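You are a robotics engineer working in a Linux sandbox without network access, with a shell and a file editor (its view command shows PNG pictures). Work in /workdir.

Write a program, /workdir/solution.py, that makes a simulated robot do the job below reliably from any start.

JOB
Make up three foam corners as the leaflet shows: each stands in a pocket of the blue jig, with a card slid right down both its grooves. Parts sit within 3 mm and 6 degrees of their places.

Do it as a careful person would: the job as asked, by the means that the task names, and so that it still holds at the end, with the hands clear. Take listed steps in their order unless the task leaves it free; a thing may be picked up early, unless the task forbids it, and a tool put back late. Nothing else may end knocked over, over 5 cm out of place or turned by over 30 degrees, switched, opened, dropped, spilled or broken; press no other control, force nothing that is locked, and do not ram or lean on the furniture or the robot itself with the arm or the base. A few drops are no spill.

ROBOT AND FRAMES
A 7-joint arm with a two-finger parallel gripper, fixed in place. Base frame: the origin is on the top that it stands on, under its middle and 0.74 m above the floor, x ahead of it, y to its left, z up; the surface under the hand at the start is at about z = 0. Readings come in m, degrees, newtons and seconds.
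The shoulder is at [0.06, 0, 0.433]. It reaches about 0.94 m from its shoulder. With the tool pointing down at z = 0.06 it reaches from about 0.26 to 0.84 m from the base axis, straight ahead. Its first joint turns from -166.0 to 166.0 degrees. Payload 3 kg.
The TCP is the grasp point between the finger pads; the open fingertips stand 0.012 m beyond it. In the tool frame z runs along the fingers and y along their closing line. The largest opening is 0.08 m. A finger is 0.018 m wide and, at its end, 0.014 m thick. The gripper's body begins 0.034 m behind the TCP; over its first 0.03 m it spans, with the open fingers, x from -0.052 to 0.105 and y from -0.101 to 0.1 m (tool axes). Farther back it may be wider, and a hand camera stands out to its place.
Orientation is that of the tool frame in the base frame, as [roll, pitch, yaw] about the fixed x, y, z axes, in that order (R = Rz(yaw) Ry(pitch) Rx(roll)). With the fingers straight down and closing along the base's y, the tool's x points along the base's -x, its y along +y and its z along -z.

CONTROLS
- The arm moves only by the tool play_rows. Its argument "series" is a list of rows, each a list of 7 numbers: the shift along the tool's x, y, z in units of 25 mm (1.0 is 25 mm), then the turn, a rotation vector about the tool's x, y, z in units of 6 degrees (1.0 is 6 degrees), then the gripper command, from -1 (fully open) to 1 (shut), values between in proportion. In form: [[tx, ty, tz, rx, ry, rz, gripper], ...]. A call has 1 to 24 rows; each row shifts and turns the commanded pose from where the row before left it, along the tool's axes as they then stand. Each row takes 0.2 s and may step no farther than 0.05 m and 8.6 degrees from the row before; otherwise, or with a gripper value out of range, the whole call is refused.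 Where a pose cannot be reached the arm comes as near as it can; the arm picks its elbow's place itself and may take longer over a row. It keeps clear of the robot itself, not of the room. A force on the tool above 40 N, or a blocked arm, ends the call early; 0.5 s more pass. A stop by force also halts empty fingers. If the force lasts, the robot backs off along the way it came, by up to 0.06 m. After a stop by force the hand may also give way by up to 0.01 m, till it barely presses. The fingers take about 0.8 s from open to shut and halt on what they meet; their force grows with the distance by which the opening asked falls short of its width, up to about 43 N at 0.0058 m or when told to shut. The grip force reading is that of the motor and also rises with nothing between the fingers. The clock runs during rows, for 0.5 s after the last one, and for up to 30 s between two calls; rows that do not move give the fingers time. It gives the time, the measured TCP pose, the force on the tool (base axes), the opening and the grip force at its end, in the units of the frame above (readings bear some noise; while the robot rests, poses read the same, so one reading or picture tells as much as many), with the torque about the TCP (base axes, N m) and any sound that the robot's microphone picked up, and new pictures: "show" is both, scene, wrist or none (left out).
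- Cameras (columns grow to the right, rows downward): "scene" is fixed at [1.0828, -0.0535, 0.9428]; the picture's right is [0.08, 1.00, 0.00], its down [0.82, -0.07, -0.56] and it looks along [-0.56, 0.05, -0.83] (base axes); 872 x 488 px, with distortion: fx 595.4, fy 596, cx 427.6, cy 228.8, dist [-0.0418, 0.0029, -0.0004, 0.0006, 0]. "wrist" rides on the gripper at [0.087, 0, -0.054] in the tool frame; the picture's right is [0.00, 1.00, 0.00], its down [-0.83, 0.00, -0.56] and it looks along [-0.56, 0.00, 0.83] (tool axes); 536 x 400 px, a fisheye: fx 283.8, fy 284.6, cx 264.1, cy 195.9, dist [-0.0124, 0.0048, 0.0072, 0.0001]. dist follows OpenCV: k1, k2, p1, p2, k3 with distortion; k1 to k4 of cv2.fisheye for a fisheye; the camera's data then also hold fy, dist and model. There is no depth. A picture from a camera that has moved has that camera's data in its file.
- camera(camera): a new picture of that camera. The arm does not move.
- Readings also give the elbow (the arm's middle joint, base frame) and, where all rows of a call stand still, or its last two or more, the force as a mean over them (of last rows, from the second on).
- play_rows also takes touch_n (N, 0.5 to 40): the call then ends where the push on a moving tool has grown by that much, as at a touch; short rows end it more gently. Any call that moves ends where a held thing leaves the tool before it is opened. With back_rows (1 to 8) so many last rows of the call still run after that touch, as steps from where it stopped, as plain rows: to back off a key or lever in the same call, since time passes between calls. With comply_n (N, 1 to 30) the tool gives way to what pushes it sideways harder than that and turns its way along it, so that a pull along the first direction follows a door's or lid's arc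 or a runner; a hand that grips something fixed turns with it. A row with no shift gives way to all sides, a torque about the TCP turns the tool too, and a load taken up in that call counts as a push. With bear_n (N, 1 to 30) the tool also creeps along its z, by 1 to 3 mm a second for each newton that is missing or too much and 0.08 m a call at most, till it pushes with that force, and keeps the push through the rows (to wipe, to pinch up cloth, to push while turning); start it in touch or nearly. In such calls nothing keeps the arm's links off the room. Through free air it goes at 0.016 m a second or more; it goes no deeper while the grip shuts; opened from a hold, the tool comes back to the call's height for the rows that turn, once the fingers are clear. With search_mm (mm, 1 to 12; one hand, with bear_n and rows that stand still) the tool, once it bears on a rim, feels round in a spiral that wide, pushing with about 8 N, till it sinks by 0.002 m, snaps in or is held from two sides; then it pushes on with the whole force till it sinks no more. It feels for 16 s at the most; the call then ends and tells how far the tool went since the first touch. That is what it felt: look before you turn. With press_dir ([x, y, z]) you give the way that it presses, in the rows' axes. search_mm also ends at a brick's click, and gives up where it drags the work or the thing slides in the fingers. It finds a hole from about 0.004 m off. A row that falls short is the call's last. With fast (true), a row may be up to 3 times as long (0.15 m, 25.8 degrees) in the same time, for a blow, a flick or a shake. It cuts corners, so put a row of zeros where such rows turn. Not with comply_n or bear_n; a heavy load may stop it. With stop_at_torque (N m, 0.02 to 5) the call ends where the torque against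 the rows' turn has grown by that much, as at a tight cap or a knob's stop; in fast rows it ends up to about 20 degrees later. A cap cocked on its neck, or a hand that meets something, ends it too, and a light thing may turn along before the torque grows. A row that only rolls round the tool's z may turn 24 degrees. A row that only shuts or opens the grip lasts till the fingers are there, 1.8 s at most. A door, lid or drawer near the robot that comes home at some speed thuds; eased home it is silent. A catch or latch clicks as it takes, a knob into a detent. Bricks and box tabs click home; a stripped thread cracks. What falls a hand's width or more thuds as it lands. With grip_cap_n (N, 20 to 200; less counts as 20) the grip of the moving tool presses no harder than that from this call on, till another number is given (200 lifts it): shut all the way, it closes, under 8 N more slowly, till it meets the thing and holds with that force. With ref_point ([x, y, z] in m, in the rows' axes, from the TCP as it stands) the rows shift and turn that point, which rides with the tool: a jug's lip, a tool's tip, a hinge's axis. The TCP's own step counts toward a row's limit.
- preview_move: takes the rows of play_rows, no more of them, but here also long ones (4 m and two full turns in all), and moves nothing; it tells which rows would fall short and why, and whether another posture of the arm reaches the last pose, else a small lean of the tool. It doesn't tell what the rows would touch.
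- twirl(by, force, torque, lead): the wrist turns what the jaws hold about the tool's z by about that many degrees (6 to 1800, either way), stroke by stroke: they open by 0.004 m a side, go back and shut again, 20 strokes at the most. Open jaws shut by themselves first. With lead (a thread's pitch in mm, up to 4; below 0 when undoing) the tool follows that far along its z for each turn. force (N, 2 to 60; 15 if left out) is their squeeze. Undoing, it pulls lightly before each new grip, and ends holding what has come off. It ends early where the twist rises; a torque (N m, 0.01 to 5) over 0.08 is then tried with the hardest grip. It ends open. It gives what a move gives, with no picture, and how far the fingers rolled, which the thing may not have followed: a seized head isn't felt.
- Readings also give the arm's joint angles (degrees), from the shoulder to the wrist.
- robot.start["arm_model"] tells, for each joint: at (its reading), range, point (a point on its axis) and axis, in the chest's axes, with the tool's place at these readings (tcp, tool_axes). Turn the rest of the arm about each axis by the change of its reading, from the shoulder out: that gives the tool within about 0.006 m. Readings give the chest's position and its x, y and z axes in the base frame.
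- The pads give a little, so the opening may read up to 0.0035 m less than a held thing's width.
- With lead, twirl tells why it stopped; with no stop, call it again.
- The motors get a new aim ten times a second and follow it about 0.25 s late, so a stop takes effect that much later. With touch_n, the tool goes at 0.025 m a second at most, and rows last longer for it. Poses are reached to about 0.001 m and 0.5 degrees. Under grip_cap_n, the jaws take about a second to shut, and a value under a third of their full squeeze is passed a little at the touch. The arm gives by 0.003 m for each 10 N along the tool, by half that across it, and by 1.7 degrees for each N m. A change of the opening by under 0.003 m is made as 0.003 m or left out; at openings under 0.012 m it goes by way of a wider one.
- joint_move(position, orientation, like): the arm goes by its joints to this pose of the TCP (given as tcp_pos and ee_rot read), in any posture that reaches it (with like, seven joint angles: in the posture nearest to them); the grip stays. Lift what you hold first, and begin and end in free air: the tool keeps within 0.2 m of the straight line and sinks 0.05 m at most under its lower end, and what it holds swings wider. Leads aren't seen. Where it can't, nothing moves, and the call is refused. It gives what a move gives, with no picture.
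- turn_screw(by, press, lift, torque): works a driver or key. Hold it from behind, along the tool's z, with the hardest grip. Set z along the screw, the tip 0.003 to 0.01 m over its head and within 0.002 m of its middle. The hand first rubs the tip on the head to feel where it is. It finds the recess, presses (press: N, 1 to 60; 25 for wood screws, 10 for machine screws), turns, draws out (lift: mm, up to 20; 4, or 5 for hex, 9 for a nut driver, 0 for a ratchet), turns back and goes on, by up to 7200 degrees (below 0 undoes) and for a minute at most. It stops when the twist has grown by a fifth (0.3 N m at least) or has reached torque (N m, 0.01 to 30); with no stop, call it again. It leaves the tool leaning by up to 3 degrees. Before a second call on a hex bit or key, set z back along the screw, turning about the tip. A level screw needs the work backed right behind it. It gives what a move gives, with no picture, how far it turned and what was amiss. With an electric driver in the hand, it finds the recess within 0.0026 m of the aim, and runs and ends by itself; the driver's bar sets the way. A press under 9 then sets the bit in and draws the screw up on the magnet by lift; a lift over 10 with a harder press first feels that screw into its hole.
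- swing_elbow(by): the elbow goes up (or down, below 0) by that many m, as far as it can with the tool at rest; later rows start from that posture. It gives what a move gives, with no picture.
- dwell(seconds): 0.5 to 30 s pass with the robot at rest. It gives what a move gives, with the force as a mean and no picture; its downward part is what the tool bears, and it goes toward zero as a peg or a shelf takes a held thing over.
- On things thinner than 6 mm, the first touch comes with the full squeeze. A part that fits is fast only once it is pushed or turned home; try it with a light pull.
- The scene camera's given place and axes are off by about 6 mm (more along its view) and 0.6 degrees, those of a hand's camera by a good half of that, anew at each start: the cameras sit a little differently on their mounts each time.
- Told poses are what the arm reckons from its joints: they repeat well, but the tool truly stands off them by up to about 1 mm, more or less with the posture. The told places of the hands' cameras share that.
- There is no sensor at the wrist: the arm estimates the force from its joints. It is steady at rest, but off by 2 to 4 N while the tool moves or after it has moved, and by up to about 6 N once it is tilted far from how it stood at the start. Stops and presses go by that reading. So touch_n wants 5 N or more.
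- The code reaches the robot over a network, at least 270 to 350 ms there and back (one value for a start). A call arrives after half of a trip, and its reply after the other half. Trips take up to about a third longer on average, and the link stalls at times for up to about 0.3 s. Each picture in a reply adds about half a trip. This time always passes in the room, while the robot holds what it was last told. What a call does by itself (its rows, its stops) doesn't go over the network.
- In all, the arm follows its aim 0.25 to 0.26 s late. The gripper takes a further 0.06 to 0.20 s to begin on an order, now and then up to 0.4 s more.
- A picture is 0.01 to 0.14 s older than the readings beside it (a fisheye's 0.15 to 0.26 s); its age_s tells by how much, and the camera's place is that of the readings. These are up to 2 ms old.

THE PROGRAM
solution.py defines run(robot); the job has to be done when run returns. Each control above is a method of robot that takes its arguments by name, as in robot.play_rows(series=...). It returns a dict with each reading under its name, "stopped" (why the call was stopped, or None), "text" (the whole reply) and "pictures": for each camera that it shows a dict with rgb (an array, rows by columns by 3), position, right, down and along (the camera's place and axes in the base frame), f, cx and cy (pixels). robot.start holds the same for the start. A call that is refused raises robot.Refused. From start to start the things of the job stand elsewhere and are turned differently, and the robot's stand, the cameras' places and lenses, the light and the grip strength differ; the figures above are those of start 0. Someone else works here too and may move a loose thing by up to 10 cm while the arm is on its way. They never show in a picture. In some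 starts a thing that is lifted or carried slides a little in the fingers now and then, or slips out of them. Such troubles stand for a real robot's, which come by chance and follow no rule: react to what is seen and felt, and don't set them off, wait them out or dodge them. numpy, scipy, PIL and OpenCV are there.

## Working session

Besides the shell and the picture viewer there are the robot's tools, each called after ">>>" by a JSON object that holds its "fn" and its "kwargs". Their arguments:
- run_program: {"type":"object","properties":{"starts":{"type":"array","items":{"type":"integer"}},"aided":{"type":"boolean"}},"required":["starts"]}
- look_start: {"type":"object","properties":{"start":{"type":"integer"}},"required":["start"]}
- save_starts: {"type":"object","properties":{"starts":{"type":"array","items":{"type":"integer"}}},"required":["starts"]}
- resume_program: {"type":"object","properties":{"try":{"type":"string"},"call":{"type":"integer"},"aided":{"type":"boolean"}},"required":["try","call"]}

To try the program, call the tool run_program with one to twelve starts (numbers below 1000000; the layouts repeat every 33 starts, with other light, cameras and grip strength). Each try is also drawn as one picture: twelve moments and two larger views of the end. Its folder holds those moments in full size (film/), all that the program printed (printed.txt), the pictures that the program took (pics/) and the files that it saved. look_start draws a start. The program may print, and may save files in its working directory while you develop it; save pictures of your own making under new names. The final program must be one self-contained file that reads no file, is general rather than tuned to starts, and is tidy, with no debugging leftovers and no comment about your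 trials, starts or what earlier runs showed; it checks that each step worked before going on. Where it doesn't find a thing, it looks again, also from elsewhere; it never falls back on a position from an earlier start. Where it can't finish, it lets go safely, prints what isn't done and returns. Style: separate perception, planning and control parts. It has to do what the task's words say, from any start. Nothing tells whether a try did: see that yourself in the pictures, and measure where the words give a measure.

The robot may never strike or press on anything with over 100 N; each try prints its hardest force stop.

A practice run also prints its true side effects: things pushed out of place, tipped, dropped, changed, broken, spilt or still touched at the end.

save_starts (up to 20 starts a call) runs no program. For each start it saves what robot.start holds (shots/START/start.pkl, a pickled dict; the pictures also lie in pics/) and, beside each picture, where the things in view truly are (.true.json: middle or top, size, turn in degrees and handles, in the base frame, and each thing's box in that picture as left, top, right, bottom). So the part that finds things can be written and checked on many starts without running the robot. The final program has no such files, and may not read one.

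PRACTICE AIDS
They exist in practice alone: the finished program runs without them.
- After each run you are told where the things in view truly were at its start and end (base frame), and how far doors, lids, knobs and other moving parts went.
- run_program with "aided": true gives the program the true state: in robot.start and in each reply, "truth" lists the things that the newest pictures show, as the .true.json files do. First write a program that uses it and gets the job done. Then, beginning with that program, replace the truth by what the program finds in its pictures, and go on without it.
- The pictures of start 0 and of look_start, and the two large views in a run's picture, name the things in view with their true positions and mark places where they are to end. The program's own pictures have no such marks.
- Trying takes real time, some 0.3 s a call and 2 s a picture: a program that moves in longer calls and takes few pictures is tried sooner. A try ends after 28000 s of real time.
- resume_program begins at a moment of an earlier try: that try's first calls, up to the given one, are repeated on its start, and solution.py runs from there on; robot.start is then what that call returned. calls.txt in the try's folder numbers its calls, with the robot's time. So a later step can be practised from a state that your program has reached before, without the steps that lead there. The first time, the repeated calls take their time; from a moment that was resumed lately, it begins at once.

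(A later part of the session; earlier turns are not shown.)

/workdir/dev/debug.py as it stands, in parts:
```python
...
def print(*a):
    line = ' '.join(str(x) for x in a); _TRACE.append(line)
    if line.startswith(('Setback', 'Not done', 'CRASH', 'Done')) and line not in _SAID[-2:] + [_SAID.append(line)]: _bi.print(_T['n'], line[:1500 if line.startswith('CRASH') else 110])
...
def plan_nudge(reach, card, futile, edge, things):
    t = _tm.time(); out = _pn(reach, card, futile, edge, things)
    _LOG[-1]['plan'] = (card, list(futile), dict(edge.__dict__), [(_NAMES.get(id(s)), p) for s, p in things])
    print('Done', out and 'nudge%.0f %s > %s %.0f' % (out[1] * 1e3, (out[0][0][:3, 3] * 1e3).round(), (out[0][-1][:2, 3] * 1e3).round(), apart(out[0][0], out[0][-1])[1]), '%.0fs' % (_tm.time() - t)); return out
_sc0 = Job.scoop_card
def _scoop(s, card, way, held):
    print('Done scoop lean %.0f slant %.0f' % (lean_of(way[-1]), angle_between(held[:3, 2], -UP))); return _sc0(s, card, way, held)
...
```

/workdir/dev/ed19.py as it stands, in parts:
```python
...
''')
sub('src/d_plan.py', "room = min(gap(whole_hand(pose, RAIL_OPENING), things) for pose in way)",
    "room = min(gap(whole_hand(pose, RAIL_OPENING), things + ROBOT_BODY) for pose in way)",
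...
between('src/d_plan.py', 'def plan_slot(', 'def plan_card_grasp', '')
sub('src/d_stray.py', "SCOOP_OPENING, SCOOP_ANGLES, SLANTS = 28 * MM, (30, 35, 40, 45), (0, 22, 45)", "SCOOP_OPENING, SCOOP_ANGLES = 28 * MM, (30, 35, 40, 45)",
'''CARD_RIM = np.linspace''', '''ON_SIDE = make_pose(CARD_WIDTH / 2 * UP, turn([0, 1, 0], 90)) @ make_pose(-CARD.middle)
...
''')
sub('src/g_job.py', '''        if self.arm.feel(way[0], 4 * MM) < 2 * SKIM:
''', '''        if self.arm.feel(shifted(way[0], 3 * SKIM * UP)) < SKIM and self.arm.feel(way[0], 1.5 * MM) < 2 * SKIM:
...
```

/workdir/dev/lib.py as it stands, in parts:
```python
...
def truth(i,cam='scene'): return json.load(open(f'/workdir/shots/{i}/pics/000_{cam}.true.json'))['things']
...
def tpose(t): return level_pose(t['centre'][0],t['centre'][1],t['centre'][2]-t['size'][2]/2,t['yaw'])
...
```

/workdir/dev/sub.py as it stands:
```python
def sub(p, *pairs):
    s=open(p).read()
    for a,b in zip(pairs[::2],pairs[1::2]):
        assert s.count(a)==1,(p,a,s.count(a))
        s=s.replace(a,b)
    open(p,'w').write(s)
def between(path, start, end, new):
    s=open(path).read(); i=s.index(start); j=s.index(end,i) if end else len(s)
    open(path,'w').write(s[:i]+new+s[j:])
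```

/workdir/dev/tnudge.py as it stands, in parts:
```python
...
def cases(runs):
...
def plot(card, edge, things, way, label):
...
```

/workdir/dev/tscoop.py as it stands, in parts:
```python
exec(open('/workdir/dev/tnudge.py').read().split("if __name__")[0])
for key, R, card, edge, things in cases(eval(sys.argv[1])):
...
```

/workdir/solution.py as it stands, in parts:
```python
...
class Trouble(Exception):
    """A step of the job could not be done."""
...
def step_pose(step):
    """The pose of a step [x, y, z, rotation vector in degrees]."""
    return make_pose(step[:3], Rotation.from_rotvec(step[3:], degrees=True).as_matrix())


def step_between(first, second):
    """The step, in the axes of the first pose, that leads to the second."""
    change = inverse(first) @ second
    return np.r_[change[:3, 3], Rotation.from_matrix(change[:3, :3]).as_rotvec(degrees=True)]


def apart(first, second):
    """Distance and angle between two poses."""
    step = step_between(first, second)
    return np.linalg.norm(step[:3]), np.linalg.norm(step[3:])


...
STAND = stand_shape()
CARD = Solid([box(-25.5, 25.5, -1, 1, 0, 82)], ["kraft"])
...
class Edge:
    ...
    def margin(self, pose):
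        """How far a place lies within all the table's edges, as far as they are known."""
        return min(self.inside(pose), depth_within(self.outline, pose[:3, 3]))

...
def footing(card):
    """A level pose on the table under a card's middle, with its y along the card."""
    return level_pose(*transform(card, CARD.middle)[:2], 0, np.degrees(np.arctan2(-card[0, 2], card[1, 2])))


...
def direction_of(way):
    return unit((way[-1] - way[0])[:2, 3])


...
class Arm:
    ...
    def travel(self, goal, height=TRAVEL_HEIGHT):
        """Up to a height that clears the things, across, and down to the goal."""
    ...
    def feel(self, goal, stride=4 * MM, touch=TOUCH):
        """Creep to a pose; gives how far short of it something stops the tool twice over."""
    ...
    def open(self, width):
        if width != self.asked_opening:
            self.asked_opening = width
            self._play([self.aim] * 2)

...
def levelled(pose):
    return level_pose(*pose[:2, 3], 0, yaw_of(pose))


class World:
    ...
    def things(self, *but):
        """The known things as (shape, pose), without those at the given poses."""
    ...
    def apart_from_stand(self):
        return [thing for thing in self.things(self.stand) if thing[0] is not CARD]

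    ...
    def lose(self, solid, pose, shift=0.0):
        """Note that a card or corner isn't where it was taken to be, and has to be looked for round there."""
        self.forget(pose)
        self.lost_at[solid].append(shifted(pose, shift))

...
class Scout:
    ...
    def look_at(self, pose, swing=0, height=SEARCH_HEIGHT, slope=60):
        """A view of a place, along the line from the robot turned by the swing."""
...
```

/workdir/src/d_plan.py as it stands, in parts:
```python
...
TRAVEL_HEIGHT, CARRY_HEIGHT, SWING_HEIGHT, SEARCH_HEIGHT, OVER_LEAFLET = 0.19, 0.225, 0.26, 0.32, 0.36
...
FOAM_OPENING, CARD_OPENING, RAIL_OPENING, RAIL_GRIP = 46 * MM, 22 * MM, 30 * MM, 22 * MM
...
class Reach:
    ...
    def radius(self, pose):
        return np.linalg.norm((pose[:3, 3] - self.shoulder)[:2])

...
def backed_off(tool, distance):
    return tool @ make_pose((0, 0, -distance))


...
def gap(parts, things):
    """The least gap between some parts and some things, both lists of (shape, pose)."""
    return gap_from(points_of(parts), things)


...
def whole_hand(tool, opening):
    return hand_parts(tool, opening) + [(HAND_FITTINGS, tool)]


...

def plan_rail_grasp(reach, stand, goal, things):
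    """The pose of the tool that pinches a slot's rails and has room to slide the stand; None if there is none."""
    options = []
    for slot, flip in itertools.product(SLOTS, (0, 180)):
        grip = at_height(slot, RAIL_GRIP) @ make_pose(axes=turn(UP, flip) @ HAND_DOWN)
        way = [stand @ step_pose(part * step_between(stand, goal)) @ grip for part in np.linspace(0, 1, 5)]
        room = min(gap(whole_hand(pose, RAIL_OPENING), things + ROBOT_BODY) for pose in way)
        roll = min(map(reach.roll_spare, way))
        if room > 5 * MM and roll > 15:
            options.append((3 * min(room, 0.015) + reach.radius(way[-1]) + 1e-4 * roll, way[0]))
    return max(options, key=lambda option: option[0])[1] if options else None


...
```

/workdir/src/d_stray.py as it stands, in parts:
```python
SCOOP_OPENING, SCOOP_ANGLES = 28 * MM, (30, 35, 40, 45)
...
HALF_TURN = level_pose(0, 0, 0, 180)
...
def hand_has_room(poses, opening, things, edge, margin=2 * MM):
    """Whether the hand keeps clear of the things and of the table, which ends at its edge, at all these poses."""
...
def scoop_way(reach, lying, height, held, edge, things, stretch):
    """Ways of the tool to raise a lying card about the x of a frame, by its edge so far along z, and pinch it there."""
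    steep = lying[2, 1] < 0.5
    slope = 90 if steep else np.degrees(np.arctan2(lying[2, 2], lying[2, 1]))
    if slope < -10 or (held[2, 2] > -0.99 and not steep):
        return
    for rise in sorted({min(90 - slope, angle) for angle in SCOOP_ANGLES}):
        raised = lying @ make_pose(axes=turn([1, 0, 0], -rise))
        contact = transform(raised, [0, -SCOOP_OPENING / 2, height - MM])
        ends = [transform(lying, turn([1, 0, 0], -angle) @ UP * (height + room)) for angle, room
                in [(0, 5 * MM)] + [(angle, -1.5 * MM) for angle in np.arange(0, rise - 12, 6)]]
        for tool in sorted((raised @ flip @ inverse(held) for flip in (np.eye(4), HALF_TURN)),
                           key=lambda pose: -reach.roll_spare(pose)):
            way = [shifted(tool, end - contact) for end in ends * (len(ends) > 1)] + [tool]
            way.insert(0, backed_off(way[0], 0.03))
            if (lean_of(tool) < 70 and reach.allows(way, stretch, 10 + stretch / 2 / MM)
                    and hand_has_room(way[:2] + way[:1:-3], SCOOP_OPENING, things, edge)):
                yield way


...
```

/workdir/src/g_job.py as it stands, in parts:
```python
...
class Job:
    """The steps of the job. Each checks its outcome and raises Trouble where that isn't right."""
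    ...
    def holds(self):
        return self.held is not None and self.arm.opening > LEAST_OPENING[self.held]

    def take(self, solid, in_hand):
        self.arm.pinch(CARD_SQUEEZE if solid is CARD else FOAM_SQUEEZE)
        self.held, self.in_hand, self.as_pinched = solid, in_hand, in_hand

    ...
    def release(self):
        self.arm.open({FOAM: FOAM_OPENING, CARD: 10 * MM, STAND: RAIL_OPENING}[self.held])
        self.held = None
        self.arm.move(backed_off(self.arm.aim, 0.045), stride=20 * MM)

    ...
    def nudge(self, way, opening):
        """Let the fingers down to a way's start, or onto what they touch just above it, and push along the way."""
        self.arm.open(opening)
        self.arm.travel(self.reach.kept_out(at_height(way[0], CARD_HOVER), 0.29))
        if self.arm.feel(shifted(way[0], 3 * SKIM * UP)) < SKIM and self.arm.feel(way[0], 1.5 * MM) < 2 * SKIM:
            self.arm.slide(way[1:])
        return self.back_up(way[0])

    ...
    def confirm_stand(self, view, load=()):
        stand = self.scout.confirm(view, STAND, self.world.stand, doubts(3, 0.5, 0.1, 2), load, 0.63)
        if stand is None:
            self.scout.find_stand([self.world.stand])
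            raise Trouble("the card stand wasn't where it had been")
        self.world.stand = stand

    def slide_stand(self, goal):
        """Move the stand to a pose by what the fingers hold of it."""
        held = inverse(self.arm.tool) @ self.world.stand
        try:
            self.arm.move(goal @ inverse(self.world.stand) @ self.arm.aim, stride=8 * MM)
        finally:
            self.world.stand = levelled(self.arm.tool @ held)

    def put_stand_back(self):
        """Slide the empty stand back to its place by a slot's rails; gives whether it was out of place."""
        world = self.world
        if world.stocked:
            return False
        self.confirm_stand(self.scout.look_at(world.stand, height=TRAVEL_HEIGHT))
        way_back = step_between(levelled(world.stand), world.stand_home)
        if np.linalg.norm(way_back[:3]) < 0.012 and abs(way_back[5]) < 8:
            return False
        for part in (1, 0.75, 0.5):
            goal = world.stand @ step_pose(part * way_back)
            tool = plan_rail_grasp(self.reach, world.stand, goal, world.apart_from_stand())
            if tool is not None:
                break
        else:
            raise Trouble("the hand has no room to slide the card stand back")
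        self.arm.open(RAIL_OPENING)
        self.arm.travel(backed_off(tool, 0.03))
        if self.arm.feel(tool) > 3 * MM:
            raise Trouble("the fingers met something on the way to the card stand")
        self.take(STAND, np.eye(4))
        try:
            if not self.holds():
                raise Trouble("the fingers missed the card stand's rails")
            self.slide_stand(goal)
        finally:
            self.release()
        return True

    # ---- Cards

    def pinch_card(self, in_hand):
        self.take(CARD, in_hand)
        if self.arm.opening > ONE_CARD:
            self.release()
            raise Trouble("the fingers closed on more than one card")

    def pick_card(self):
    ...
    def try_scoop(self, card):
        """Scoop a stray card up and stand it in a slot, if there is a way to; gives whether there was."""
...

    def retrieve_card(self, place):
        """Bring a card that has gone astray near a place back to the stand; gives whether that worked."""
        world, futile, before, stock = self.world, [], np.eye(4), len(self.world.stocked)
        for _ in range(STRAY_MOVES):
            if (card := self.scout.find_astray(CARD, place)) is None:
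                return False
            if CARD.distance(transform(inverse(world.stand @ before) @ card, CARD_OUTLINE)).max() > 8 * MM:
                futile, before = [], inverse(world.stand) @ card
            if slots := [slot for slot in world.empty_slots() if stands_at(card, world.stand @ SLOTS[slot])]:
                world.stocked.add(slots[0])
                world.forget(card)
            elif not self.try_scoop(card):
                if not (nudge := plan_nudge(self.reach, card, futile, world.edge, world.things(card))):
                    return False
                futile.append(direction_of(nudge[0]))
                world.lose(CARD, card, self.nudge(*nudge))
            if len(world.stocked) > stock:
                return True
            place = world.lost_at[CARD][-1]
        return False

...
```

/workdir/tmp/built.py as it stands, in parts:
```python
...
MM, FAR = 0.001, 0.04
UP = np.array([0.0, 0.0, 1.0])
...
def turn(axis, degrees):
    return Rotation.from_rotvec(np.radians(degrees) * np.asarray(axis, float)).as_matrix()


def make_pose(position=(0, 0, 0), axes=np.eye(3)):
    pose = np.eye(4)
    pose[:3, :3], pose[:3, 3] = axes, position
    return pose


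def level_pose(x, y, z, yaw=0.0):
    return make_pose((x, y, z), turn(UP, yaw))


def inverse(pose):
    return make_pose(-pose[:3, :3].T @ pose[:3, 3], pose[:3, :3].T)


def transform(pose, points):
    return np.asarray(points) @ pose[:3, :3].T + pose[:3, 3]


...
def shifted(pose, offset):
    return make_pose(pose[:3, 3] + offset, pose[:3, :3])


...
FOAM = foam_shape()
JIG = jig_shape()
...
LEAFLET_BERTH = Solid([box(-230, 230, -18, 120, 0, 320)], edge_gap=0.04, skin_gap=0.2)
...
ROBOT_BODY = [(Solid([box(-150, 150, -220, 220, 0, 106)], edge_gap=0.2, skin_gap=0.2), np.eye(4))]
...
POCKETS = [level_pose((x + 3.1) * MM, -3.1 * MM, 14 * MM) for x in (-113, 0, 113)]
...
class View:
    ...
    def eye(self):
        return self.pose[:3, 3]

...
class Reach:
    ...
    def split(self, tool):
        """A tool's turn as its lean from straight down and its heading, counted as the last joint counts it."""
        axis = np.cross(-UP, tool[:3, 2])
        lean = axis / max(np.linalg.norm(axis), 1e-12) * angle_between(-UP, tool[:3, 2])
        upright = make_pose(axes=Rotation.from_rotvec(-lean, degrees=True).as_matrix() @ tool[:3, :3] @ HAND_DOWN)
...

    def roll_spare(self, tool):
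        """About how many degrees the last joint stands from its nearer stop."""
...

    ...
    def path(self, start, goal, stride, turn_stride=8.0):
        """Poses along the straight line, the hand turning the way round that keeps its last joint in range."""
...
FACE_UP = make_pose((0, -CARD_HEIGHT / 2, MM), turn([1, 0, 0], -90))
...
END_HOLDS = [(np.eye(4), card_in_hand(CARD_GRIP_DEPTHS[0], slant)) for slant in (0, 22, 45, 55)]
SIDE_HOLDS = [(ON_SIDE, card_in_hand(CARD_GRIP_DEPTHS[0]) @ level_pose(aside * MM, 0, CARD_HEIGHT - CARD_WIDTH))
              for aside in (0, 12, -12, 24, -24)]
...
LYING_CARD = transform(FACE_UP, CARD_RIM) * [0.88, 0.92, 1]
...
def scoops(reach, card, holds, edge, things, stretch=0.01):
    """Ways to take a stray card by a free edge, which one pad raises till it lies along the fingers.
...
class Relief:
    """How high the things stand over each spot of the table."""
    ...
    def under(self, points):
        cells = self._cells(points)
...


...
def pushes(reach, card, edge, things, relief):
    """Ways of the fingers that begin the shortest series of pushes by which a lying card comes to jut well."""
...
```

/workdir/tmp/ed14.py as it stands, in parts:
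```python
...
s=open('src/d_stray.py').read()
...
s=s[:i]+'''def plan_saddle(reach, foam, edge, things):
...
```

```bash
cd /workdir; cat > dev/ed21.py <<'EOF'
import sys; sys.path.insert(0, '/workdir/dev')
from sub import sub, between
between('src/d_stray.py', '    for rise in sorted({min(90', '            way.insert(0', '''    rises = sorted({min(90 - slope, angle) for angle in SCOOP_ANGLES})
    for lead, rise in itertools.product((MM, 11 * MM)[:2 - steep], rises):
        raised = lying @ make_pose(axes=turn([1, 0, 0], -rise))
        stages = [(angle, -1.5 * MM) for angle in np.arange(0, rise - 12, 6)]
        shifts = [transform(lying, turn([1, 0, 0], -angle) @ UP * (height + room))
                  - transform(raised, [0, -SCOOP_OPENING / 2, height - lead * (1 - angle / rise)])
                  for angle, room in [(0, 5 * MM)] * bool(stages) + stages]
        for tool in sorted((raised @ flip @ inverse(held) for flip in (np.eye(4), HALF_TURN)),
                           key=lambda pose: -reach.roll_spare(pose)):
            way = [shifted(tool, shift) for shift in shifts] + [tool]
''')
sub('src/d_stray.py', "hand_has_room(way[:2] + way[:1:-3], SCOOP_OPENING", "hand_has_room(way[2::3] + way[:2] + way[-1:], SCOOP_OPENING")
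EOF
python3 dev/ed21.py; python3 dev/tscoop.py "[(52,8),(52,14),(52,20),(52,26)]" 2>&1 | cut -c1-150 | grep -v " n[0-3] .*w22"
```

```text
(52, 8, 18) [596. 131.   8.] n11 (0) None 1.4s | (0) None 1.1s
(52, 8, 49) [402.  78.  17.] n22 (0) z9 w0 90mm 0.4s | (0) z9 w0 90mm 0.3s
(52, 8, 52) [448.  39.   5.] n9 (0) z3 w0 40mm 0.3s | (0) z3 w0 40mm 0.2s
(52, 14, 44) [356. 273.   1.] n2 (0) z-3 w0 40mm 0.3s | (0) z-3 w0 40mm 0.3s
(52, 14, 47) [331. 291.   1.] n2 (0) None 0.2s | (0) None 0.2s
(52, 14, 59) [172. 377.  25.] n1 (0) z9 w0 80mm 1.8s | (0) z9 w0 80mm 1.9s
(52, 14, 62) [104. 371.  18.] n26 SIDE lean 34 slot 1 0.1s | SIDE lean 34 slot 1 0.1s
(52, 14, 68) [ 79. 365.  17.] n24 SIDE lean 36 slot 1 0.2s | SIDE lean 36 slot 1 0.2s
(52, 14, 76) [-39. 350.  17.] n25 SIDE lean 35 slot 1 0.2s | SIDE lean 35 slot 1 0.2s
(52, 14, 145) [-38. 370.  16.] n24 SIDE lean 36 slot 1 0.2s | =
(52, 14, 216) [127. 326.  17.] n22 (0) z3 w0 40mm 0.6s | =
(52, 20, 18) [248. 310.  14.] n17 (0) None 0.4s | (0) None 0.3s
(52, 20, 25) [238. 341.  21.] n35 (0) None 0.7s | SIDE lean 10 slot 0 0.1s
(52, 20, 30) [136. 443.  15.] n19 (0) z9 w0 90mm 0.3s | (0) z9 w0 90mm 0.3s
(52, 20, 33) [ 80. 450.   5.] n8 (0) z0 w0 50mm 0.3s | (0) z0 w0 50mm 0.3s
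(52, 20, 62) [234. 365.  27.] n59 (0) None 0.3s | SIDE lean 1 slot 0 0.0s
(52, 20, 69) [231. 389.  31.] n58 (0) None 0.2s | SIDE lean 3 slot 0 0.0s
(52, 20, 78) [174. 324.  17.] n25 (0) None 0.3s | SIDE lean 20 slot 0 0.2s
(52, 20, 81) [148. 332.  16.] n25 (0) None 0.5s | SIDE lean 35 slot 0 0.2s
(52, 20, 122) [121. 328.  17.] n26 SIDE lean 34 slot 0 0.2s | =
(52, 20, 128) [204. 382.  18.] n21 (0) None 1.2s | =
(52, 20, 179) [ 86. 328.  18.] n28 SIDE lean 32 slot 1 0.2s | =
(52, 20, 185) [ 46. 334.  18.] n28 SIDE lean 27 slot 0 0.1s | =
(52, 20, 189) [145. 363.  17.] n26 (0) None 0.1s | =
(52, 20, 198) [168. 291.   0.] n1 (0) None 0.2s | =
(52, 26, 18) [216. 462.   2.] n3 (0) z-3 w0 40mm 12.4s | (0) z-3 w0 40mm 12.3s
(52, 26, 46) [164. 329.  27.] n3 (0) None 0.8s | (0) None 0.7s
(52, 26, 53) [164. 356.  26.] n2 (0) None 2.1s | (0) z9 w0 80mm 1.1s
(52, 26, 56) [109. 374.  22.] n22 (0) None 0.2s | (0) None 0.1s
(52, 26, 59) [ 74. 377.  17.] n25 SIDE lean 35 slot 0 0.3s | SIDE lean 35 slot 0 0.2s
(52, 26, 65) [ 49. 375.  17.] n24 SIDE lean 36 slot 0 0.3s | SIDE lean 36 slot 0 0.2s
(52, 26, 70) [227. 389.  12.] n15 (0) z-3 w0 60mm 0.2s | (0) z-3 w0 60mm 0.2s
(52, 26, 73) [224. 415.   2.] n1 (0) z-3 w0 160mm 0.3s | (0) z-3 w0 160mm 0.3s
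(52, 26, 102) [ 18. 381.  18.] n24 SIDE lean 36 slot 0 0.2s | SIDE lean 36 slot 0 0.2s
(52, 26, 112) [ 25. 426.  17.] n24 SIDE lean 36 slot 0 0.1s | =
(52, 26, 118) [ -8. 431.  18.] n24 SIDE lean 36 slot 0 0.1s | =
(52, 26, 122) [-123.  434.   17.] n23 SIDE lean 37 slot 0 0.1s | =
(52, 26, 265) [  9. 362.  18.] n24 SIDE lean 36 slot 0 0.1s | =
(52, 26, 277) [-23. 355.  17.] n24 SIDE lean 36 slot 0 0.1s | =
```

```bash
cd /workdir; cat > dev/ed22.py <<'EOF'
import sys; sys.path.insert(0, '/workdir/dev')
from sub import sub, between
sub('src/d_plan.py', "def plan_rail_grasp(reach, stand, goal, things):", "def plan_rail_grasp(reach, stand, goal, things, strays):",
"        if room > 5 * MM and roll > 15:", "        if room > 5 * MM and roll > 15 and gap(whole_hand(way[0], RAIL_OPENING), strays) > 3 * MM:",
"def plan_rail_grasp(", '''def roomier_places(reach, stand, jig, edge, things):
    """Free places for the stand, farther from the jig and the robot's body; the roomiest first."""
    def room(place):
        return min(reach.radius(place), 0.42) + apart(place, jig)[0]

    places = [shifted(stand, length * turn(UP, yaw)[:, 0]) for length in (0.06, 0.1) for yaw in range(0, 360, 20)]
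    return sorted((place for place in places if edge.margin(place) > 0.1 and room(place) > room(stand) + 0.02
                   and gap([(STAND, place)], things + ROBOT_BODY) > 5 * MM), key=room, reverse=True)


def plan_rail_grasp(''')
between('src/g_job.py', '    def put_stand_back(', '    # ---- Cards', '''    def move_stand(self, goals):
        """Slide the empty stand by a slot's rails to the first goal that the hand has room for; gives whether any had."""
        world = self.world
        for goal in goals:
            tool = plan_rail_grasp(self.reach, world.stand, goal, world.apart_from_stand(), world.strays)
            if tool is not None:
                break
        else:
            return False
        self.arm.open(RAIL_OPENING)
        self.arm.travel(backed_off(tool, 0.03))
        if self.arm.feel(tool) > 3 * MM:
            raise Trouble("the fingers met something on the way to the card stand")
        self.take(STAND, np.eye(4))
        try:
            if not self.holds():
                raise Trouble("the fingers missed the card stand's rails")
            self.slide_stand(goal)
        finally:
            self.release()
        return True

    def make_room(self, card):
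        """Slide the empty stand aside, with a stray card on it or away from one; gives whether it did."""
        world, before = self.world, self.world.stand
        if world.stocked or apart(before, world.stand_home)[0] > 0.09 or apart(before, footing(card))[0] > 0.25:
            return False
        if not self.move_stand(roomier_places(self.reach, before, world.jig, world.edge, world.apart_from_stand())):
            return False
        world.lose(CARD, card, (world.stand - before)[:3, 3] / 2)
        return True

    def put_stand_back(self):
        """Slide the empty stand back to its place; gives whether it was out of place."""
        world = self.world
        if world.stocked:
            return False
        self.confirm_stand(self.scout.look_at(world.stand, height=TRAVEL_HEIGHT))
        way_back = step_between(levelled(world.stand), world.stand_home)
        if np.linalg.norm(way_back[:3]) < 0.012 and abs(way_back[5]) < 8:
            return False
        if not self.move_stand(world.stand @ step_pose(part * way_back) for part in (1, 0.75, 0.5)):
            raise Trouble("the hand has no room to slide the card stand back")
        return True

''')
sub('src/g_job.py', '''            elif not self.try_scoop(card):
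                if not (nudge := plan_nudge(self.reach, card, futile, world.edge, world.things(card))):
                    return False
                futile.append(direction_of(nudge[0]))
                world.lose(CARD, card, self.nudge(*nudge))
''', '''            elif not (self.try_scoop(card) or self.try_nudge(card, futile) or self.make_room(card)):
                return False
''', '''    def retrieve_card(''', '''    def try_nudge(self, card, futile):
        """Push a stray card on in a direction that hasn't proved futile, if there is a way to; gives whether there was."""
        world = self.world
        if nudge := plan_nudge(self.reach, card, futile, world.edge, world.things(card)):
            futile.append(direction_of(nudge[0]))
            world.lose(CARD, card, self.nudge(*nudge))
        return nudge is not None

    def retrieve_card(''')
EOF
python3 dev/ed22.py; sed -i "s/def _scoop(s, card, way, held):/def _scoop(s, card, way, held):\n    if abs(held[2, 2]) < .3: print('Done SIDE')/" dev/debug.py
cat >> dev/debug.py <<'EOF'
_mr = Job.make_room
def _mr2(s, card):
    out = _mr(s, card); print('Done make_room', out, (s.world.stand[:2, 3] * 1e3).round()); return out
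Job.make_room = _mr2
EOF
(cat src/*.py dev/debug.py dev/inject.py; echo "_INJ = dict(kind='card', which=(1,3,5), rows=(3,22))") > solution.py; python3 -c "import ast;ast.parse(open('/workdir/solution.py').read())"
```

```text
(no output)
```

>>> {"fn": "run_program", "kwargs": {"starts": [14,20,26], "aided": true}}

```text
start 14: the program ran to its end; ended at 1994 s after 834 calls; force stops 0; side effects: none; picture: runs/053_start14/film.png
truly, at the start (base frame, m): corner jig middle [0.429, 0.357, 0.015], turned 140.0 degrees; grooved foam corner middle [0.87, 0.263, 0.056], turned 119.0 degrees; kraft facing card middle [0.167, 0.394, 0.047], turned 180.0 degrees; kraft facing card middle [0.167, 0.335, 0.047], turned 180.0 degrees; grooved foam corner middle [0.682, 0.277, 0.056], turned -88.0 degrees; kraft facing card middle [0.167, 0.284, 0.047], turned 180.0 degrees; kraft facing card middle [0.083, 0.39, 0.047], turned 180.0 degrees; grooved foam corner middle [0.745, 0.401, 0.056], turned 93.0 degrees; kraft facing card middle [0.083, 0.335, 0.047], turned 180.0 degrees; kraft facing card middle [0.083, 0.28, 0.047], turned 180.0 degrees; card stand middle [0.125, 0.337, 0.012], turned 180.0 degrees; corner leaflet middle [0.426, 0.001, 0.133], turned -166.0 degrees
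truly, at the end (base frame, m): corner jig middle [0.429, 0.357, 0.015], turned 140.0 degrees; grooved foam corner middle [0.429, 0.361, 0.064], turned 140.0 degrees; kraft facing card middle [0.319, 0.422, 0.073], turned 140.0 degrees; kraft facing card middle [0.465, 0.196, 0.001], turned 45.0 degrees; grooved foam corner middle [0.514, 0.29, 0.064], turned 140.0 degrees; kraft facing card middle [0.24, 0.114, 0.001], turned 17.0 degrees; kraft facing card middle [0.491, 0.278, 0.073], turned 140.0 degrees; grooved foam corner middle [0.343, 0.434, 0.064], turned 140.0 degrees; kraft facing card middle [0.538, 0.283, 0.073], turned 50.0 degrees; kraft facing card middle [0.367, 0.426, 0.073], turned 51.0 degrees; card stand middle [0.124, 0.337, 0.012], turned 180.0 degrees
 [372. 282.   9.] > [400. 254.] 0 0s
146 Done card v3/40 0.82 [442. 218.   3.] t90 n3 
146 Done None 0s
146 Done make_room False [125. 337.]
146 Done restock False
201 Done card v3/54 0.79 [442. 218.   3.] t91 n3 
201 Done nudge0 [393. 257.   9.] > [421. 228.] 0 0s
216 Done card v3/57 0.85 [465. 195.   2.] t90 n3 
216 Done None 0s
216 Done make_room False [126. 371.]
216 Done restock False
231 Setback DROP card [407. 352. 195.]
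231 Setback: the held thing left the tool (injected).
246 Done card v4/64 0.41 [395. 355. 125.] t123 n83 
249 Done card v5/65 0.51 [394. 358. 125.] t56 n89 
251 Done card v6/66 0.81 [167. 428.  46.] t3 n88 [([465, 196, 1], 90), ([395, 357, 125], 56)]
252 Done scoop lean 3 slant 0
270 Done restock True
308 Setback: the card doesn't go into its groove.
346 Setback: the card doesn't go into its slot.
387 Done card v3/81 0.09 [372. 354. 138.] t99 n63 [([465, 196, 1], 90), ([399, 359, 125], 55)]
391 Done card v4/82 0.09 [375. 351. 148.] t153 n88 [([465, 196, 1], 90), ([399, 359, 125], 55)]
396 Done card v6/84 0.04 [365. 354. 156.] t157 n80 [([465, 196, 1], 90), ([399, 359, 125], 55)]
396 Done restock False
434 Setback: the card doesn't go into its groove.
447 Setback: the card stand wasn't where it had been.
474 Setback: the corner doesn't stand in its pocket.
483 Done foam v3/102 0.85 [309. 152.  46.] t90 n89 
494 Setback: the arm fell short.
515 Done foam v3/109 0.71 [618. 382.  52.] t89 n90 
519 Done foam v4/110 0.68 [618. 382.  52.] t89 n90 
522 Done foam v5/111 0.68 [618. 382.  52.] t90 n90 
524 Done foam v6/112 0.69 [618. 382.  52.] t90 n90 
584 Done restock False
710 Done card v3/162 0.86 [240. 116.   5.] t93 n4 [([465, 196, 1], 90), ([240, 114, 1], 90)]
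710 Done None 0s
718 Done make_room True [ 48. 400.]
725 Done card v3/165 0.79 [239. 114.   1.] t89 n3 
725 Done None 0s
725 Done make_room False [ 48. 400.]
733 Done card v3/168 0.85 [466. 195.   2.] t90 n3 
733 Done None 0s
733 Done make_room False [ 48. 400.]
740 Done card v3/171 0.83 [465. 195.   1.] t89 n2 
740 Done None 0s
740 Done make_room False [ 48. 400.]
756 Done card v5/176 0.88 [464. 198.   1.] t91 n3 
756 Done None 0s
756 Done make_room False [ 48. 400.]
777 Done card v3/185 0.88 [239. 114.   1.] t89 n2 
777 Done None 0s
777 Done make_room False [ 48. 400.]
808 Done card v4/195 0.25 [684. 181. 146.] t120 n54 [([465, 196, 1], 90), ([240, 114, 1], 90)]
814 Done restock False
814 Setback: no card is left in the stand.
831 Not done: the corner in pocket 2 isn't made up.

start 20: the program ran to its end; ended at 969 s after 491 calls; force stops 0; side effects: none; picture: runs/053_start20/film.png
truly, at the start (base frame, m): corner jig middle [0.448, 0.305, 0.015], turned 144.0 degrees; grooved foam corner middle [0.858, 0.225, 0.056], turned -176.0 degrees; kraft facing card middle [0.217, 0.344, 0.047], turned 180.0 degrees; kraft facing card middle [0.217, 0.285, 0.047], turned 180.0 degrees; grooved foam corner middle [0.732, 0.227, 0.056], turned -88.0 degrees; kraft facing card middle [0.217, 0.234, 0.047], turned 180.0 degrees; kraft facing card middle [0.133, 0.34, 0.047], turned 180.0 degrees; grooved foam corner middle [0.779, 0.422, 0.055], turned 50.0 degrees; kraft facing card middle [0.133, 0.285, 0.047], turned 180.0 degrees; kraft facing card middle [0.133, 0.23, 0.047], turned 180.0 degrees; card stand middle [0.175, 0.287, 0.012], turned 180.0 degrees
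truly, at the end (base frame, m): corner jig middle [0.448, 0.305, 0.015], turned 144.0 degrees; grooved foam corner middle [0.357, 0.376, 0.064], turned 144.0 degrees; kraft facing card middle [0.421, 0.284, 0.027], turned -91.0 degrees; kraft facing card middle [0.329, 0.273, 0.001], turned 81.0 degrees; grooved foam corner middle [0.539, 0.242, 0.064], turned 144.0 degrees; kraft facing card middle [0.335, 0.364, 0.073], turned 143.0 degrees; kraft facing card middle [0.516, 0.229, 0.073], turned 144.0 degrees; grooved foam corner middle [0.45, 0.313, 0.072], turned 144.0 degrees; kraft facing card middle [0.564, 0.236, 0.073], turned 54.0 degrees; kraft facing card middle [0.383, 0.371, 0.073], turned 53.0 degrees; card stand middle [0.175, 0.287, 0.012], turned 180.0 degrees
50 Setback DROP card [483. 248. 224.]
50 Setback: the held thing left the tool (injected).
62 Done card v3/18 0.88 [439. 298.  24.] t93 n18 
62 Done None 0s
62 Done make_room False [176. 288.]
62 Done restock False
93 Done card v3/25 0.89 [439. 297.  25.] t87 n18 
93 Done None 0s
93 Done make_room False [176. 289.]
93 Done restock False
104 Setback DROP card [295. 324. 225.]
104 Setback: the held thing left the tool (injected).
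116 Done card v3/30 0.86 [270. 306.   6.] t85 n6 
116 Done None 0s
116 Done make_room False [177. 323.]
116 Done restock False
175 Setback: the corner doesn't go down into its pocket.
269 Done card v3/64 0.91 [330. 274.   1.] t89 n2 
269 Done None 0s
269 Done make_room False [174. 377.]
269 Done restock False
284 Setback DROP card [336. 367. 192.]
284 Setback: the held thing left the tool (injected).
307 Done card v3/73 0.90 [330. 274.   1.] t90 n2 
307 Done None 0s
307 Done make_room False [175. 377.]
307 Done restock False
340 Done card v3/80 0.91 [330. 274.   1.] t90 n2 
340 Done None 0s
340 Done make_room False [174. 377.]
340 Done restock False
400 Setback: the corner doesn't go down into its pocket.
479 Setback: the corner doesn't stand in its pocket.
488 Not done: the corner in pocket 2 isn't made up.

start 26: the program ran to its end; ended at 1073 s after 475 calls; force stops 1, the hardest at 40 N; side effects: none; picture: runs/053_start26/film.png
truly, at the start (base frame, m): corner jig middle [0.415, 0.337, 0.015], turned -180.0 degrees; grooved foam corner middle [0.906, 0.255, 0.053], turned 20.0 degrees; kraft facing card middle [0.167, 0.397, 0.047], turned 180.0 degrees; kraft facing card middle [0.167, 0.339, 0.047], turned 180.0 degrees; grooved foam corner middle [0.681, 0.278, 0.056], turned -88.0 degrees; kraft facing card middle [0.167, 0.287, 0.047], turned 180.0 degrees; kraft facing card middle [0.083, 0.394, 0.047], turned 180.0 degrees; grooved foam corner middle [0.789, 0.475, 0.055], turned 55.0 degrees; kraft facing card middle [0.083, 0.339, 0.047], turned 180.0 degrees; kraft facing card middle [0.083, 0.284, 0.047], turned 180.0 degrees; card stand middle [0.125, 0.34, 0.012], turned 180.0 degrees; corner leaflet middle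 [0.418, 0.017, 0.133], turned -175.0 degrees
truly, at the end (base frame, m): corner jig middle [0.415, 0.337, 0.015], turned -180.0 degrees; grooved foam corner middle [0.298, 0.34, 0.064], turned 180.0 degrees; kraft facing card middle [0.436, 0.353, 0.073], turned 90.0 degrees; kraft facing card middle [0.547, 0.35, 0.073], turned 90.0 degrees; grooved foam corner middle [0.524, 0.34, 0.064], turned 180.0 degrees; kraft facing card middle [0.286, 0.316, 0.073], turned 179.0 degrees; kraft facing card middle [0.513, 0.316, 0.073], turned 0.0 degrees; grooved foam corner middle [0.412, 0.342, 0.064], turned -180.0 degrees; kraft facing card middle [0.402, 0.318, 0.073], turned 0.0 degrees; kraft facing card middle [0.322, 0.351, 0.073], turned 90.0 degrees; card stand middle [0.125, 0.341, 0.012], turned 180.0 degrees
52 Setback DROP card [235. 399. 225.]
52 Setback: the held thing left the tool (injected).
64 Done card v3/18 0.79 [215. 380.   7.] t90 n8 
64 Done None 1s
64 Done make_room False [125. 340.]
64 Done restock False
96 Done card v3/25 0.81 [215. 380.   6.] t90 n8 
96 Done None 1s
96 Done make_room False [125. 340.]
96 Done restock False
105 Setback DROP card [166. 364. 129.]
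105 Setback: the held thing left the tool (injected).
117 Done card v3/30 0.80 [167. 387.  26.] t91 n1 
117 Done nudge0 [214. 363.  29.] > [134. 363.] 0 2s
130 Done card v3/33 0.90 [109. 400.  24.] t104 n24 
131 Done scoop lean 36 slant 0
151 Done restock True
207 Done card v3/49 0.88 [212. 385.   3.] t91 n2 
207 Done nudge0 [204. 323.   9.] > [222. 462.] 0 0s
225 Done card v3/52 0.86 [213. 387.   2.] t89 n1 
225 Done None 16s
225 Done make_room False [ 87. 341.]
225 Done restock False
256 Done card v3/59 0.86 [212. 387.   1.] t91 n1 
256 Done nudge22 [219. 445.   9.] > [216. 413.] 0 0s
271 Done card v3/62 0.85 [209. 363.   2.] t89 n1 
271 Done nudge0 [213. 299.   9.] > [213. 359.] 0 13s
290 Done card v3/65 0.87 [209. 414.   1.] t89 n1 
290 Done nudge0 [209. 351.   9.] > [209. 483.] 0 0s
309 Done card v3/68 0.88 [209. 462.   2.] t89 n2 
309 Done nudge22 [207. 404.   9.] > [213. 494.] 26 0s
327 Done card v3/71 0.90 [193. 541.   1.] t91 n2 
328 Done scoop lean 46 slant 0
350 Done restock True
415 Setback DROP card [290. 318. 195.]
415 Setback: the held thing left the tool (injected).
472 Done: three corners are made up.
```

```bash
cd /workdir; grep -H "left the tool" runs/*/trace.txt | grep -v injected | sed -E 's/runs\/([0-9]+)_start([0-9]+)\/trace.txt:/\1_\2 /; s/ (F|q)\[[^]]*\]//g; s/STOP stopped in (row [0-9]+).*/\1/; s/  +/ /g' | cut -c1-140; grep -l "has slid in the fingers" runs/*/printed.txt | tr '\n' ' '; ls -d runs/*_start* | wc -l; python3 dev/tnudge.py "[(53,14),(53,20),(53,26)]" 2>&1 | cut -c1-150
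```

```text
015_4 129 278s move<pick_card<face_wall n4 p[ 33. 405.7 178.2] r[179.8, 0.1, 1.3] w0.0 row 4
015_4 Setback: stopped in row 4: the held thing left the tool; the commanded pose is now the measured one.
019_14 69 150s move<travel<face_wall n13 p[208.8 335. 225.3] r[179.9, 0.3, -11.2] w0.0 row 4
019_14 Setback: stopped in row 4: the held thing left the tool; the commanded pose is now the measured one.
019_15 114 229s move<pick_card<face_wall n4 p[138. 395.7 178.3] r[179.9, 0.2, 0.6] w0.0 row 4
019_15 Setback: stopped in row 4: the held thing left the tool; the commanded pose is now the measured one.
019_8 246 484s move<pick_card<face_wall n3 p[489.2 187.3 105. ] r[-180.0, -0.1, -40.0] w0.0 row 3
019_8 Setback: stopped in row 3: the held thing left the tool; the commanded pose is now the measured one.
029_15 30 73s move<travel<seat_corner n12 p[589.3 357.4 225.2] r[179.9, 0.2, -77.9] w0.0 row 5
029_15 Setback: stopped in row 5: the held thing left the tool; the commanded pose is now the measured one.
029_4 122 262s move<travel<face_wall n17 p[217.9 333.2 225. ] r[179.8, 0.2, -36.4] w0.0 row 6
029_4 Setback: stopped in row 6: the held thing left the tool; the commanded pose is now the measured one.
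029_4 179 396s move<pick_card<face_wall n5 p[117.9 402.2 178.1] r[-179.9, 0.2, -1.9] w0.0 row 5
029_4 Setback: stopped in row 5: the held thing left the tool; the commanded pose is now the measured one.
029_4 277 629s move<travel<face_wall n20 p[178.4 377.8 224.5] r[179.9, 0.2, -23.1] w0.0 row 7
029_4 Setback: stopped in row 7: the held thing left the tool; the commanded pose is now the measured one.
029_8 51 110s move<travel<face_wall n18 p[453.3 144.4 225.3] r[-179.9, 0.0, -40.4] w0.0 row 3
029_8 Setback: stopped in row 3: the held thing left the tool; the commanded pose is now the measured one.
030_18 34 86s move<travel<carry_corner n16 p[543.1 -55.3 263.9] r[178.7, -0.8, -134.6] w0.0 row 9
030_18 Done failed again stopped in row 9: the held thing left the tool; the commanded pose is now the measured one
033_18 43 116s move<run n5 p[ 657.3 -155.3 99.2] r[-175.8, -0.2, -129.6] w0.0 row 5
033_18 Done stopped in row 5: the held thing left the tool; the commanded pose is now the measured one
034_18 54 144s move<back_up<press_and_drag n2 p[ 681.8 -163.4 80.2] r[179.6, 0.3, -116.4] w65.3 row 2
034_18 Setback: stopped in row 2: the held thing left the tool; the commanded pose is now the measured one.
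034_25 96 266s move<back_up<press_and_drag n2 p[653.7 196.8 81.5] r[-179.9, 0.0, 167.4] w65.9 row 2
034_25 Setback: stopped in row 2: the held thing left the tool; the commanded pose is now the measured one.
037_27 125 241s move<line_up<face_wall n1 p[520.9 382.7 212. ] r[-179.6, 0.1, -65.5] w0.0 row 1
037_27 Setback: stopped in row 1: the held thing left the tool; the commanded pose is now the measured one.
037_27 267 592s move<carry_corner<seat_corner n24 p[504.1 243.7 137.6] r[-179.7, 0.3, -71.0] w0.0 row 20
037_27 Setback: stopped in row 20: the held thing left the tool; the commanded pose is now the measured one.
039_23 289 605s move<travel<look_at n22 p[158.5 345.3 209.7] r[-179.9, -3.8, 167.7] w0.0 row 22
039_23 Setback: stopped in row 22: the held thing left the tool; the commanded pose is now the measured one.
039_24 48 114s move<draw_card<pick_card n5 p[166.2 416.9 142.6] r[180.0, 0.1, -0.2] w0.0 row 4
039_24 Setback: stopped in row 4: the held thing left the tool; the commanded pose is now the measured one.
039_27 47 123s move<travel<face_wall n24 p[331.9 356.4 224.6] r[179.8, 0.1, -76.3] w0.0 row 14
039_27 Setback: stopped in row 14: the held thing left the tool; the commanded pose is now the measured one.
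045_17 169 398s move<draw_card<pick_card n5 p[216.8 415.5 178. ] r[179.9, -0.1, -0.2] w0.0 row 5
045_17 Setback: stopped in row 5: the held thing left the tool; the commanded pose is now the measured one.
048_14 140 329s move<travel<face_wall n23 p[166.3 392.2 224.9] r[-180.0, -0.1, -24.5] w0.0 row 7
048_14 Setback: stopped in row 7: the held thing left the tool; the commanded pose is now the measured one.
048_14 253 620s move<draw_card<pick_card n5 p[169.7 417.7 148.4] r[-179.9, 0.1, -3.0] w0.0 row 4
048_14 Setback: stopped in row 4: the held thing left the tool; the commanded pose is now the measured one.
052_14 365 898s move<travel<face_wall n23 p[198.3 441. 295.4] r[179.7, 0.3, -69.7] w0.0 row 13
052_14 Setback: stopped in row 13: the held thing left the tool; the commanded pose is now the measured one.
053_14 51 125s move<draw_card<pick_card n3 p[167.3 392.1 104.5] r[180.0, 0.1, -0.7] w0.0 row 3
053_14 Setback: stopped in row 3: the held thing left the tool; the commanded pose is now the measured one.
runs/039_start23/printed.txt runs/039_start29/printed.txt 134
(53, 14, 37) [419. 241.   2.] n3 cards 4 ('z-3', 0.0, 40, 0) 0.2s
(53, 14, 40) [442. 218.   3.] n3 cards 4 None 0.0s
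(53, 14, 57) [465. 195.   2.] n3 cards 4 None 0.0s
(53, 14, 162) [240. 116.   5.] n4 cards 5 None 0.1s
(53, 20, 18) [439. 298.  24.] n18 cards 5 None 0.1s
(53, 20, 30) [270. 306.   6.] n6 cards 5 None 0.1s
(53, 20, 64) [330. 274.   1.] n2 cards 5 None 0.2s
(53, 26, 18) [215. 380.   7.] n8 cards 5 None 0.9s
(53, 26, 30) [167. 387.  26.] n1 cards 5 ('z17', 0.0, 80, 0) 2.2s
(53, 26, 65) [209. 414.   1.] n1 cards 5 ('z-3', 0.0, 132, 0) 0.2s
(53, 26, 68) [209. 462.   2.] n2 cards 5 ('z-3', 0.022, 90, 26) 0.0s
```

View /workdir/tmp/n0.png

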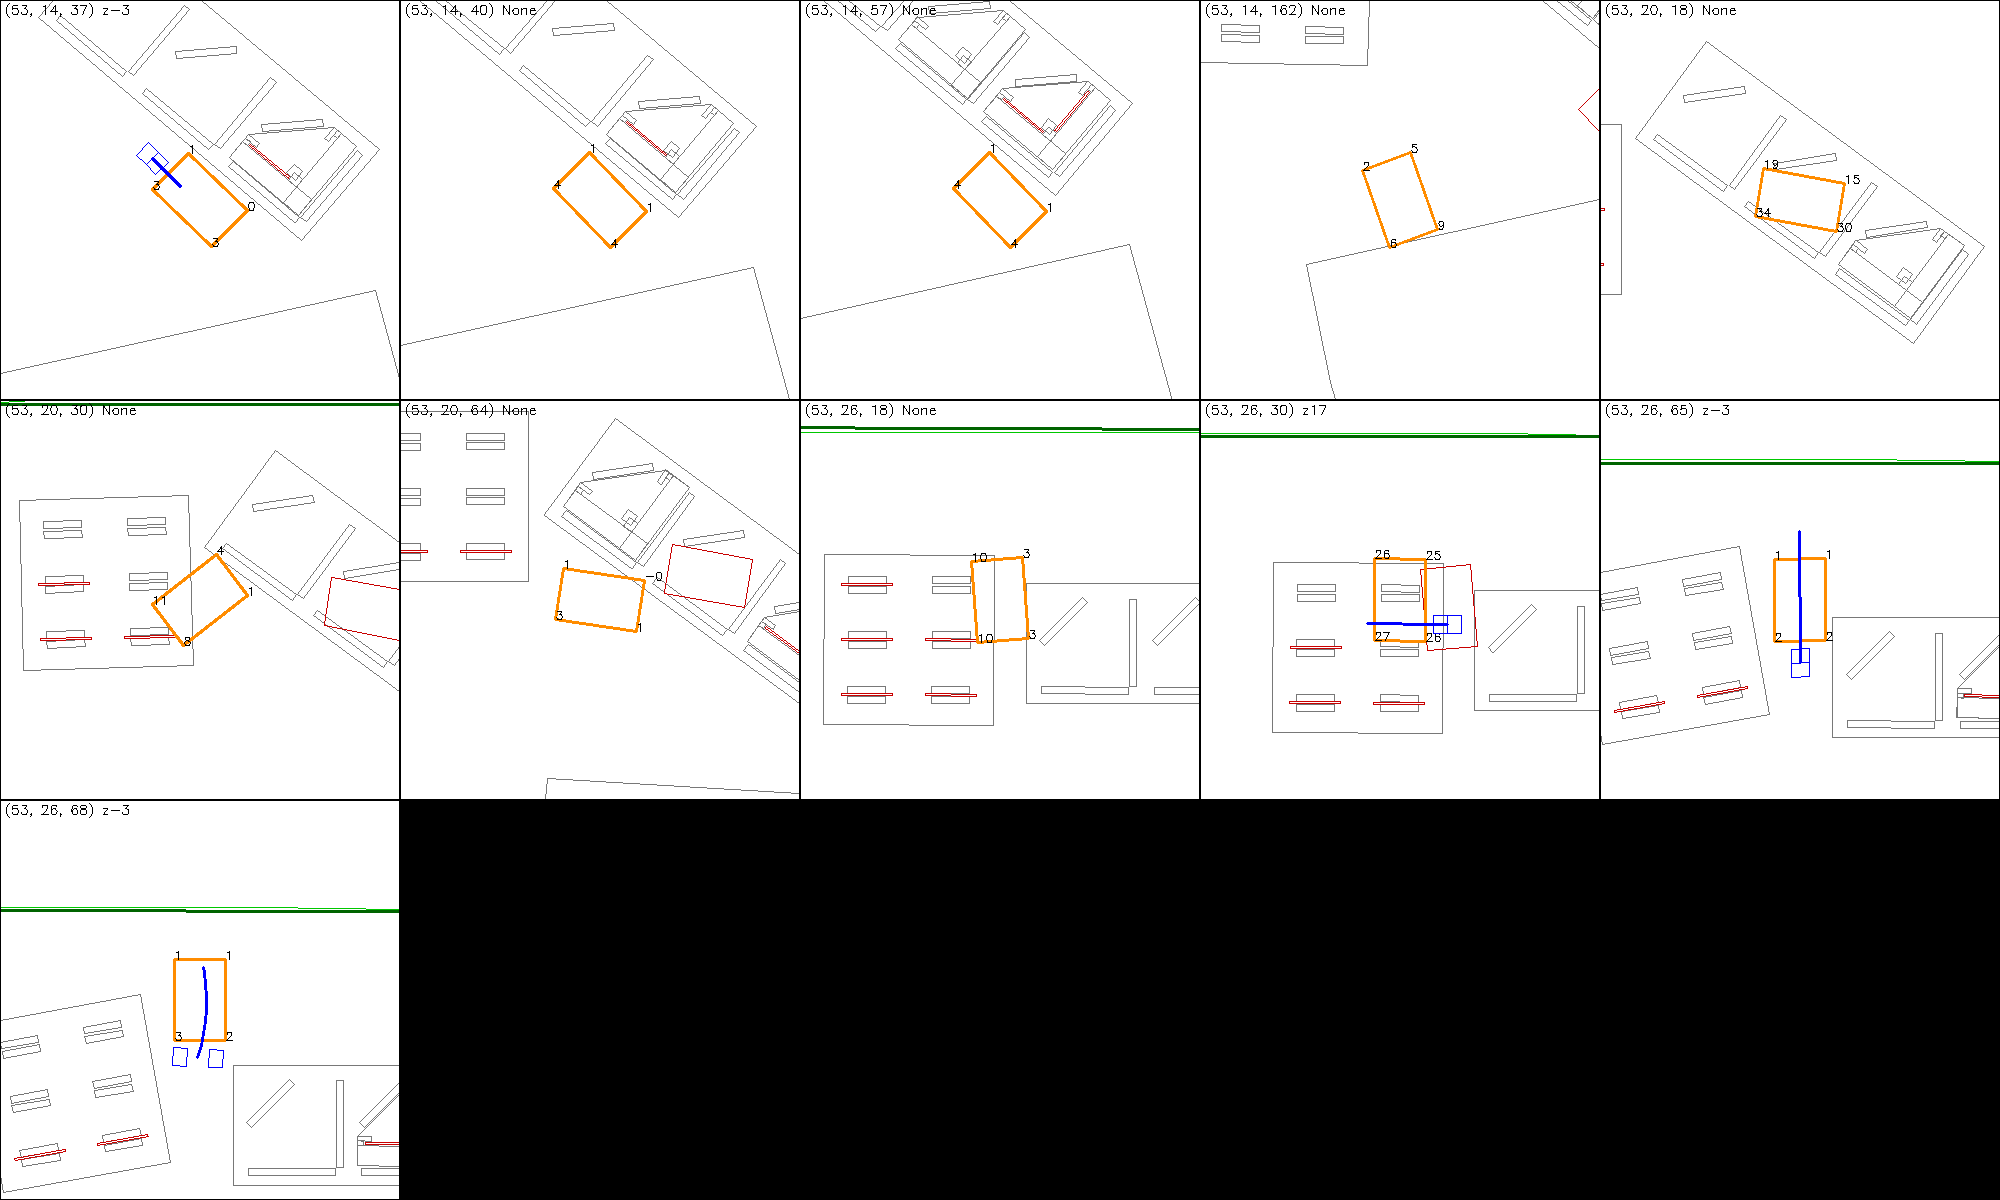

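```bash
cd /workdir; cat > dev/tflat.py <<'EOF'
exec(open('/workdir/dev/tnudge.py').read().split("if __name__")[0])
def contexts():
    for run, st in ((52, 8), (53, 14), (53, 20), (53, 26)):
        key, R, card, edge, things = list(cases([(run, st)]))[-1]
        jig = next(p for s, p in things if s is JIG)
        stand = next(tpose(t) for t in truth(st) if t['name'] == 'card stand')
        base = [(JIG, jig)] + [(FOAM, jig @ p) for p in POCKETS] + [t for t in things if t[0] is LEAFLET_BERTH]
        yield st, R, edge, jig, levelled(stand), base
def samples(n):
    rng = np.random.default_rng(1)
    for st, R, edge, jig, stand, base in contexts():
        k = 0
        while k < n:
            t = rng.uniform(0, 1) ** 2
            xy = (stand[:2, 3] * (1 - t) + (jig @ POCKETS[0])[:2, 3] * t) + rng.normal(0, 0.07, 2)
            place = level_pose(*xy, 0, rng.uniform(0, 180)); card = place @ FACE_UP
            if gap([(CARD, card)], base + [(STAND, stand)] + ROBOT_BODY) < 1.0 * MM - 0.0015 * 0 - 0.001 or edge.margin(place) < 0.01: continue
            if Relief(base + [(STAND, stand)]).under(transform(place, LYING_CARD / [0.88, 0.92, 1])).any(): continue
            k += 1
            yield st, R, edge, jig, stand, base, card
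if __name__ == '__main__':
    exec(sys.argv[2] if len(sys.argv) > 2 else '')
    res = []; ims = []
    for st, R, edge, jig, stand, base, card in samples(int(sys.argv[1])):
        t0 = time.time(); out = 'X'
        for tag, s in (('a', stand), ('b', (roomier_places(R, stand, jig, edge, base) + [stand])[0])):
            things = base + [(STAND, s)]
            if any(scoops(R, card, END_HOLDS + SIDE_HOLDS, edge, things)) or next(pushes(R, card, edge, things, Relief(things)), None):
                out = tag; break
        res.append((st, out, time.time() - t0))
        if out == 'X': ims.append(plot(card, edge, things + ROBOT_BODY, None, str(st)))
    for st in (8, 14, 20, 26): print(st, ''.join(r[1] for r in res if r[0] == st))
    print('fail', sum(r[1] == 'X' for r in res), 'of', len(res), 'max time', max(r[2] for r in res))
    part = ims[:20]; part += [np.zeros((400, 400, 3), np.uint8)] * (-len(part) % 5)
    cv2.imwrite('/workdir/tmp/n0.png', cv2.resize(np.vstack([np.hstack(part[j:j + 5]) for j in range(0, len(part), 5)]), None, fx=.75, fy=.75, interpolation=cv2.INTER_AREA))
EOF
time python3 dev/tflat.py 15
```

```text
8 aXXXXaaaXaXaXab
14 bXXXbXXXXbXbbbX
20 XXXXXXXXXaXXXXX
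26 XXXaXXaaaaXXXaX
fail 39 of 60 max time 29.676380395889282
real	2m56.171s
user	2m53.887s
sys	0m0.339s
```

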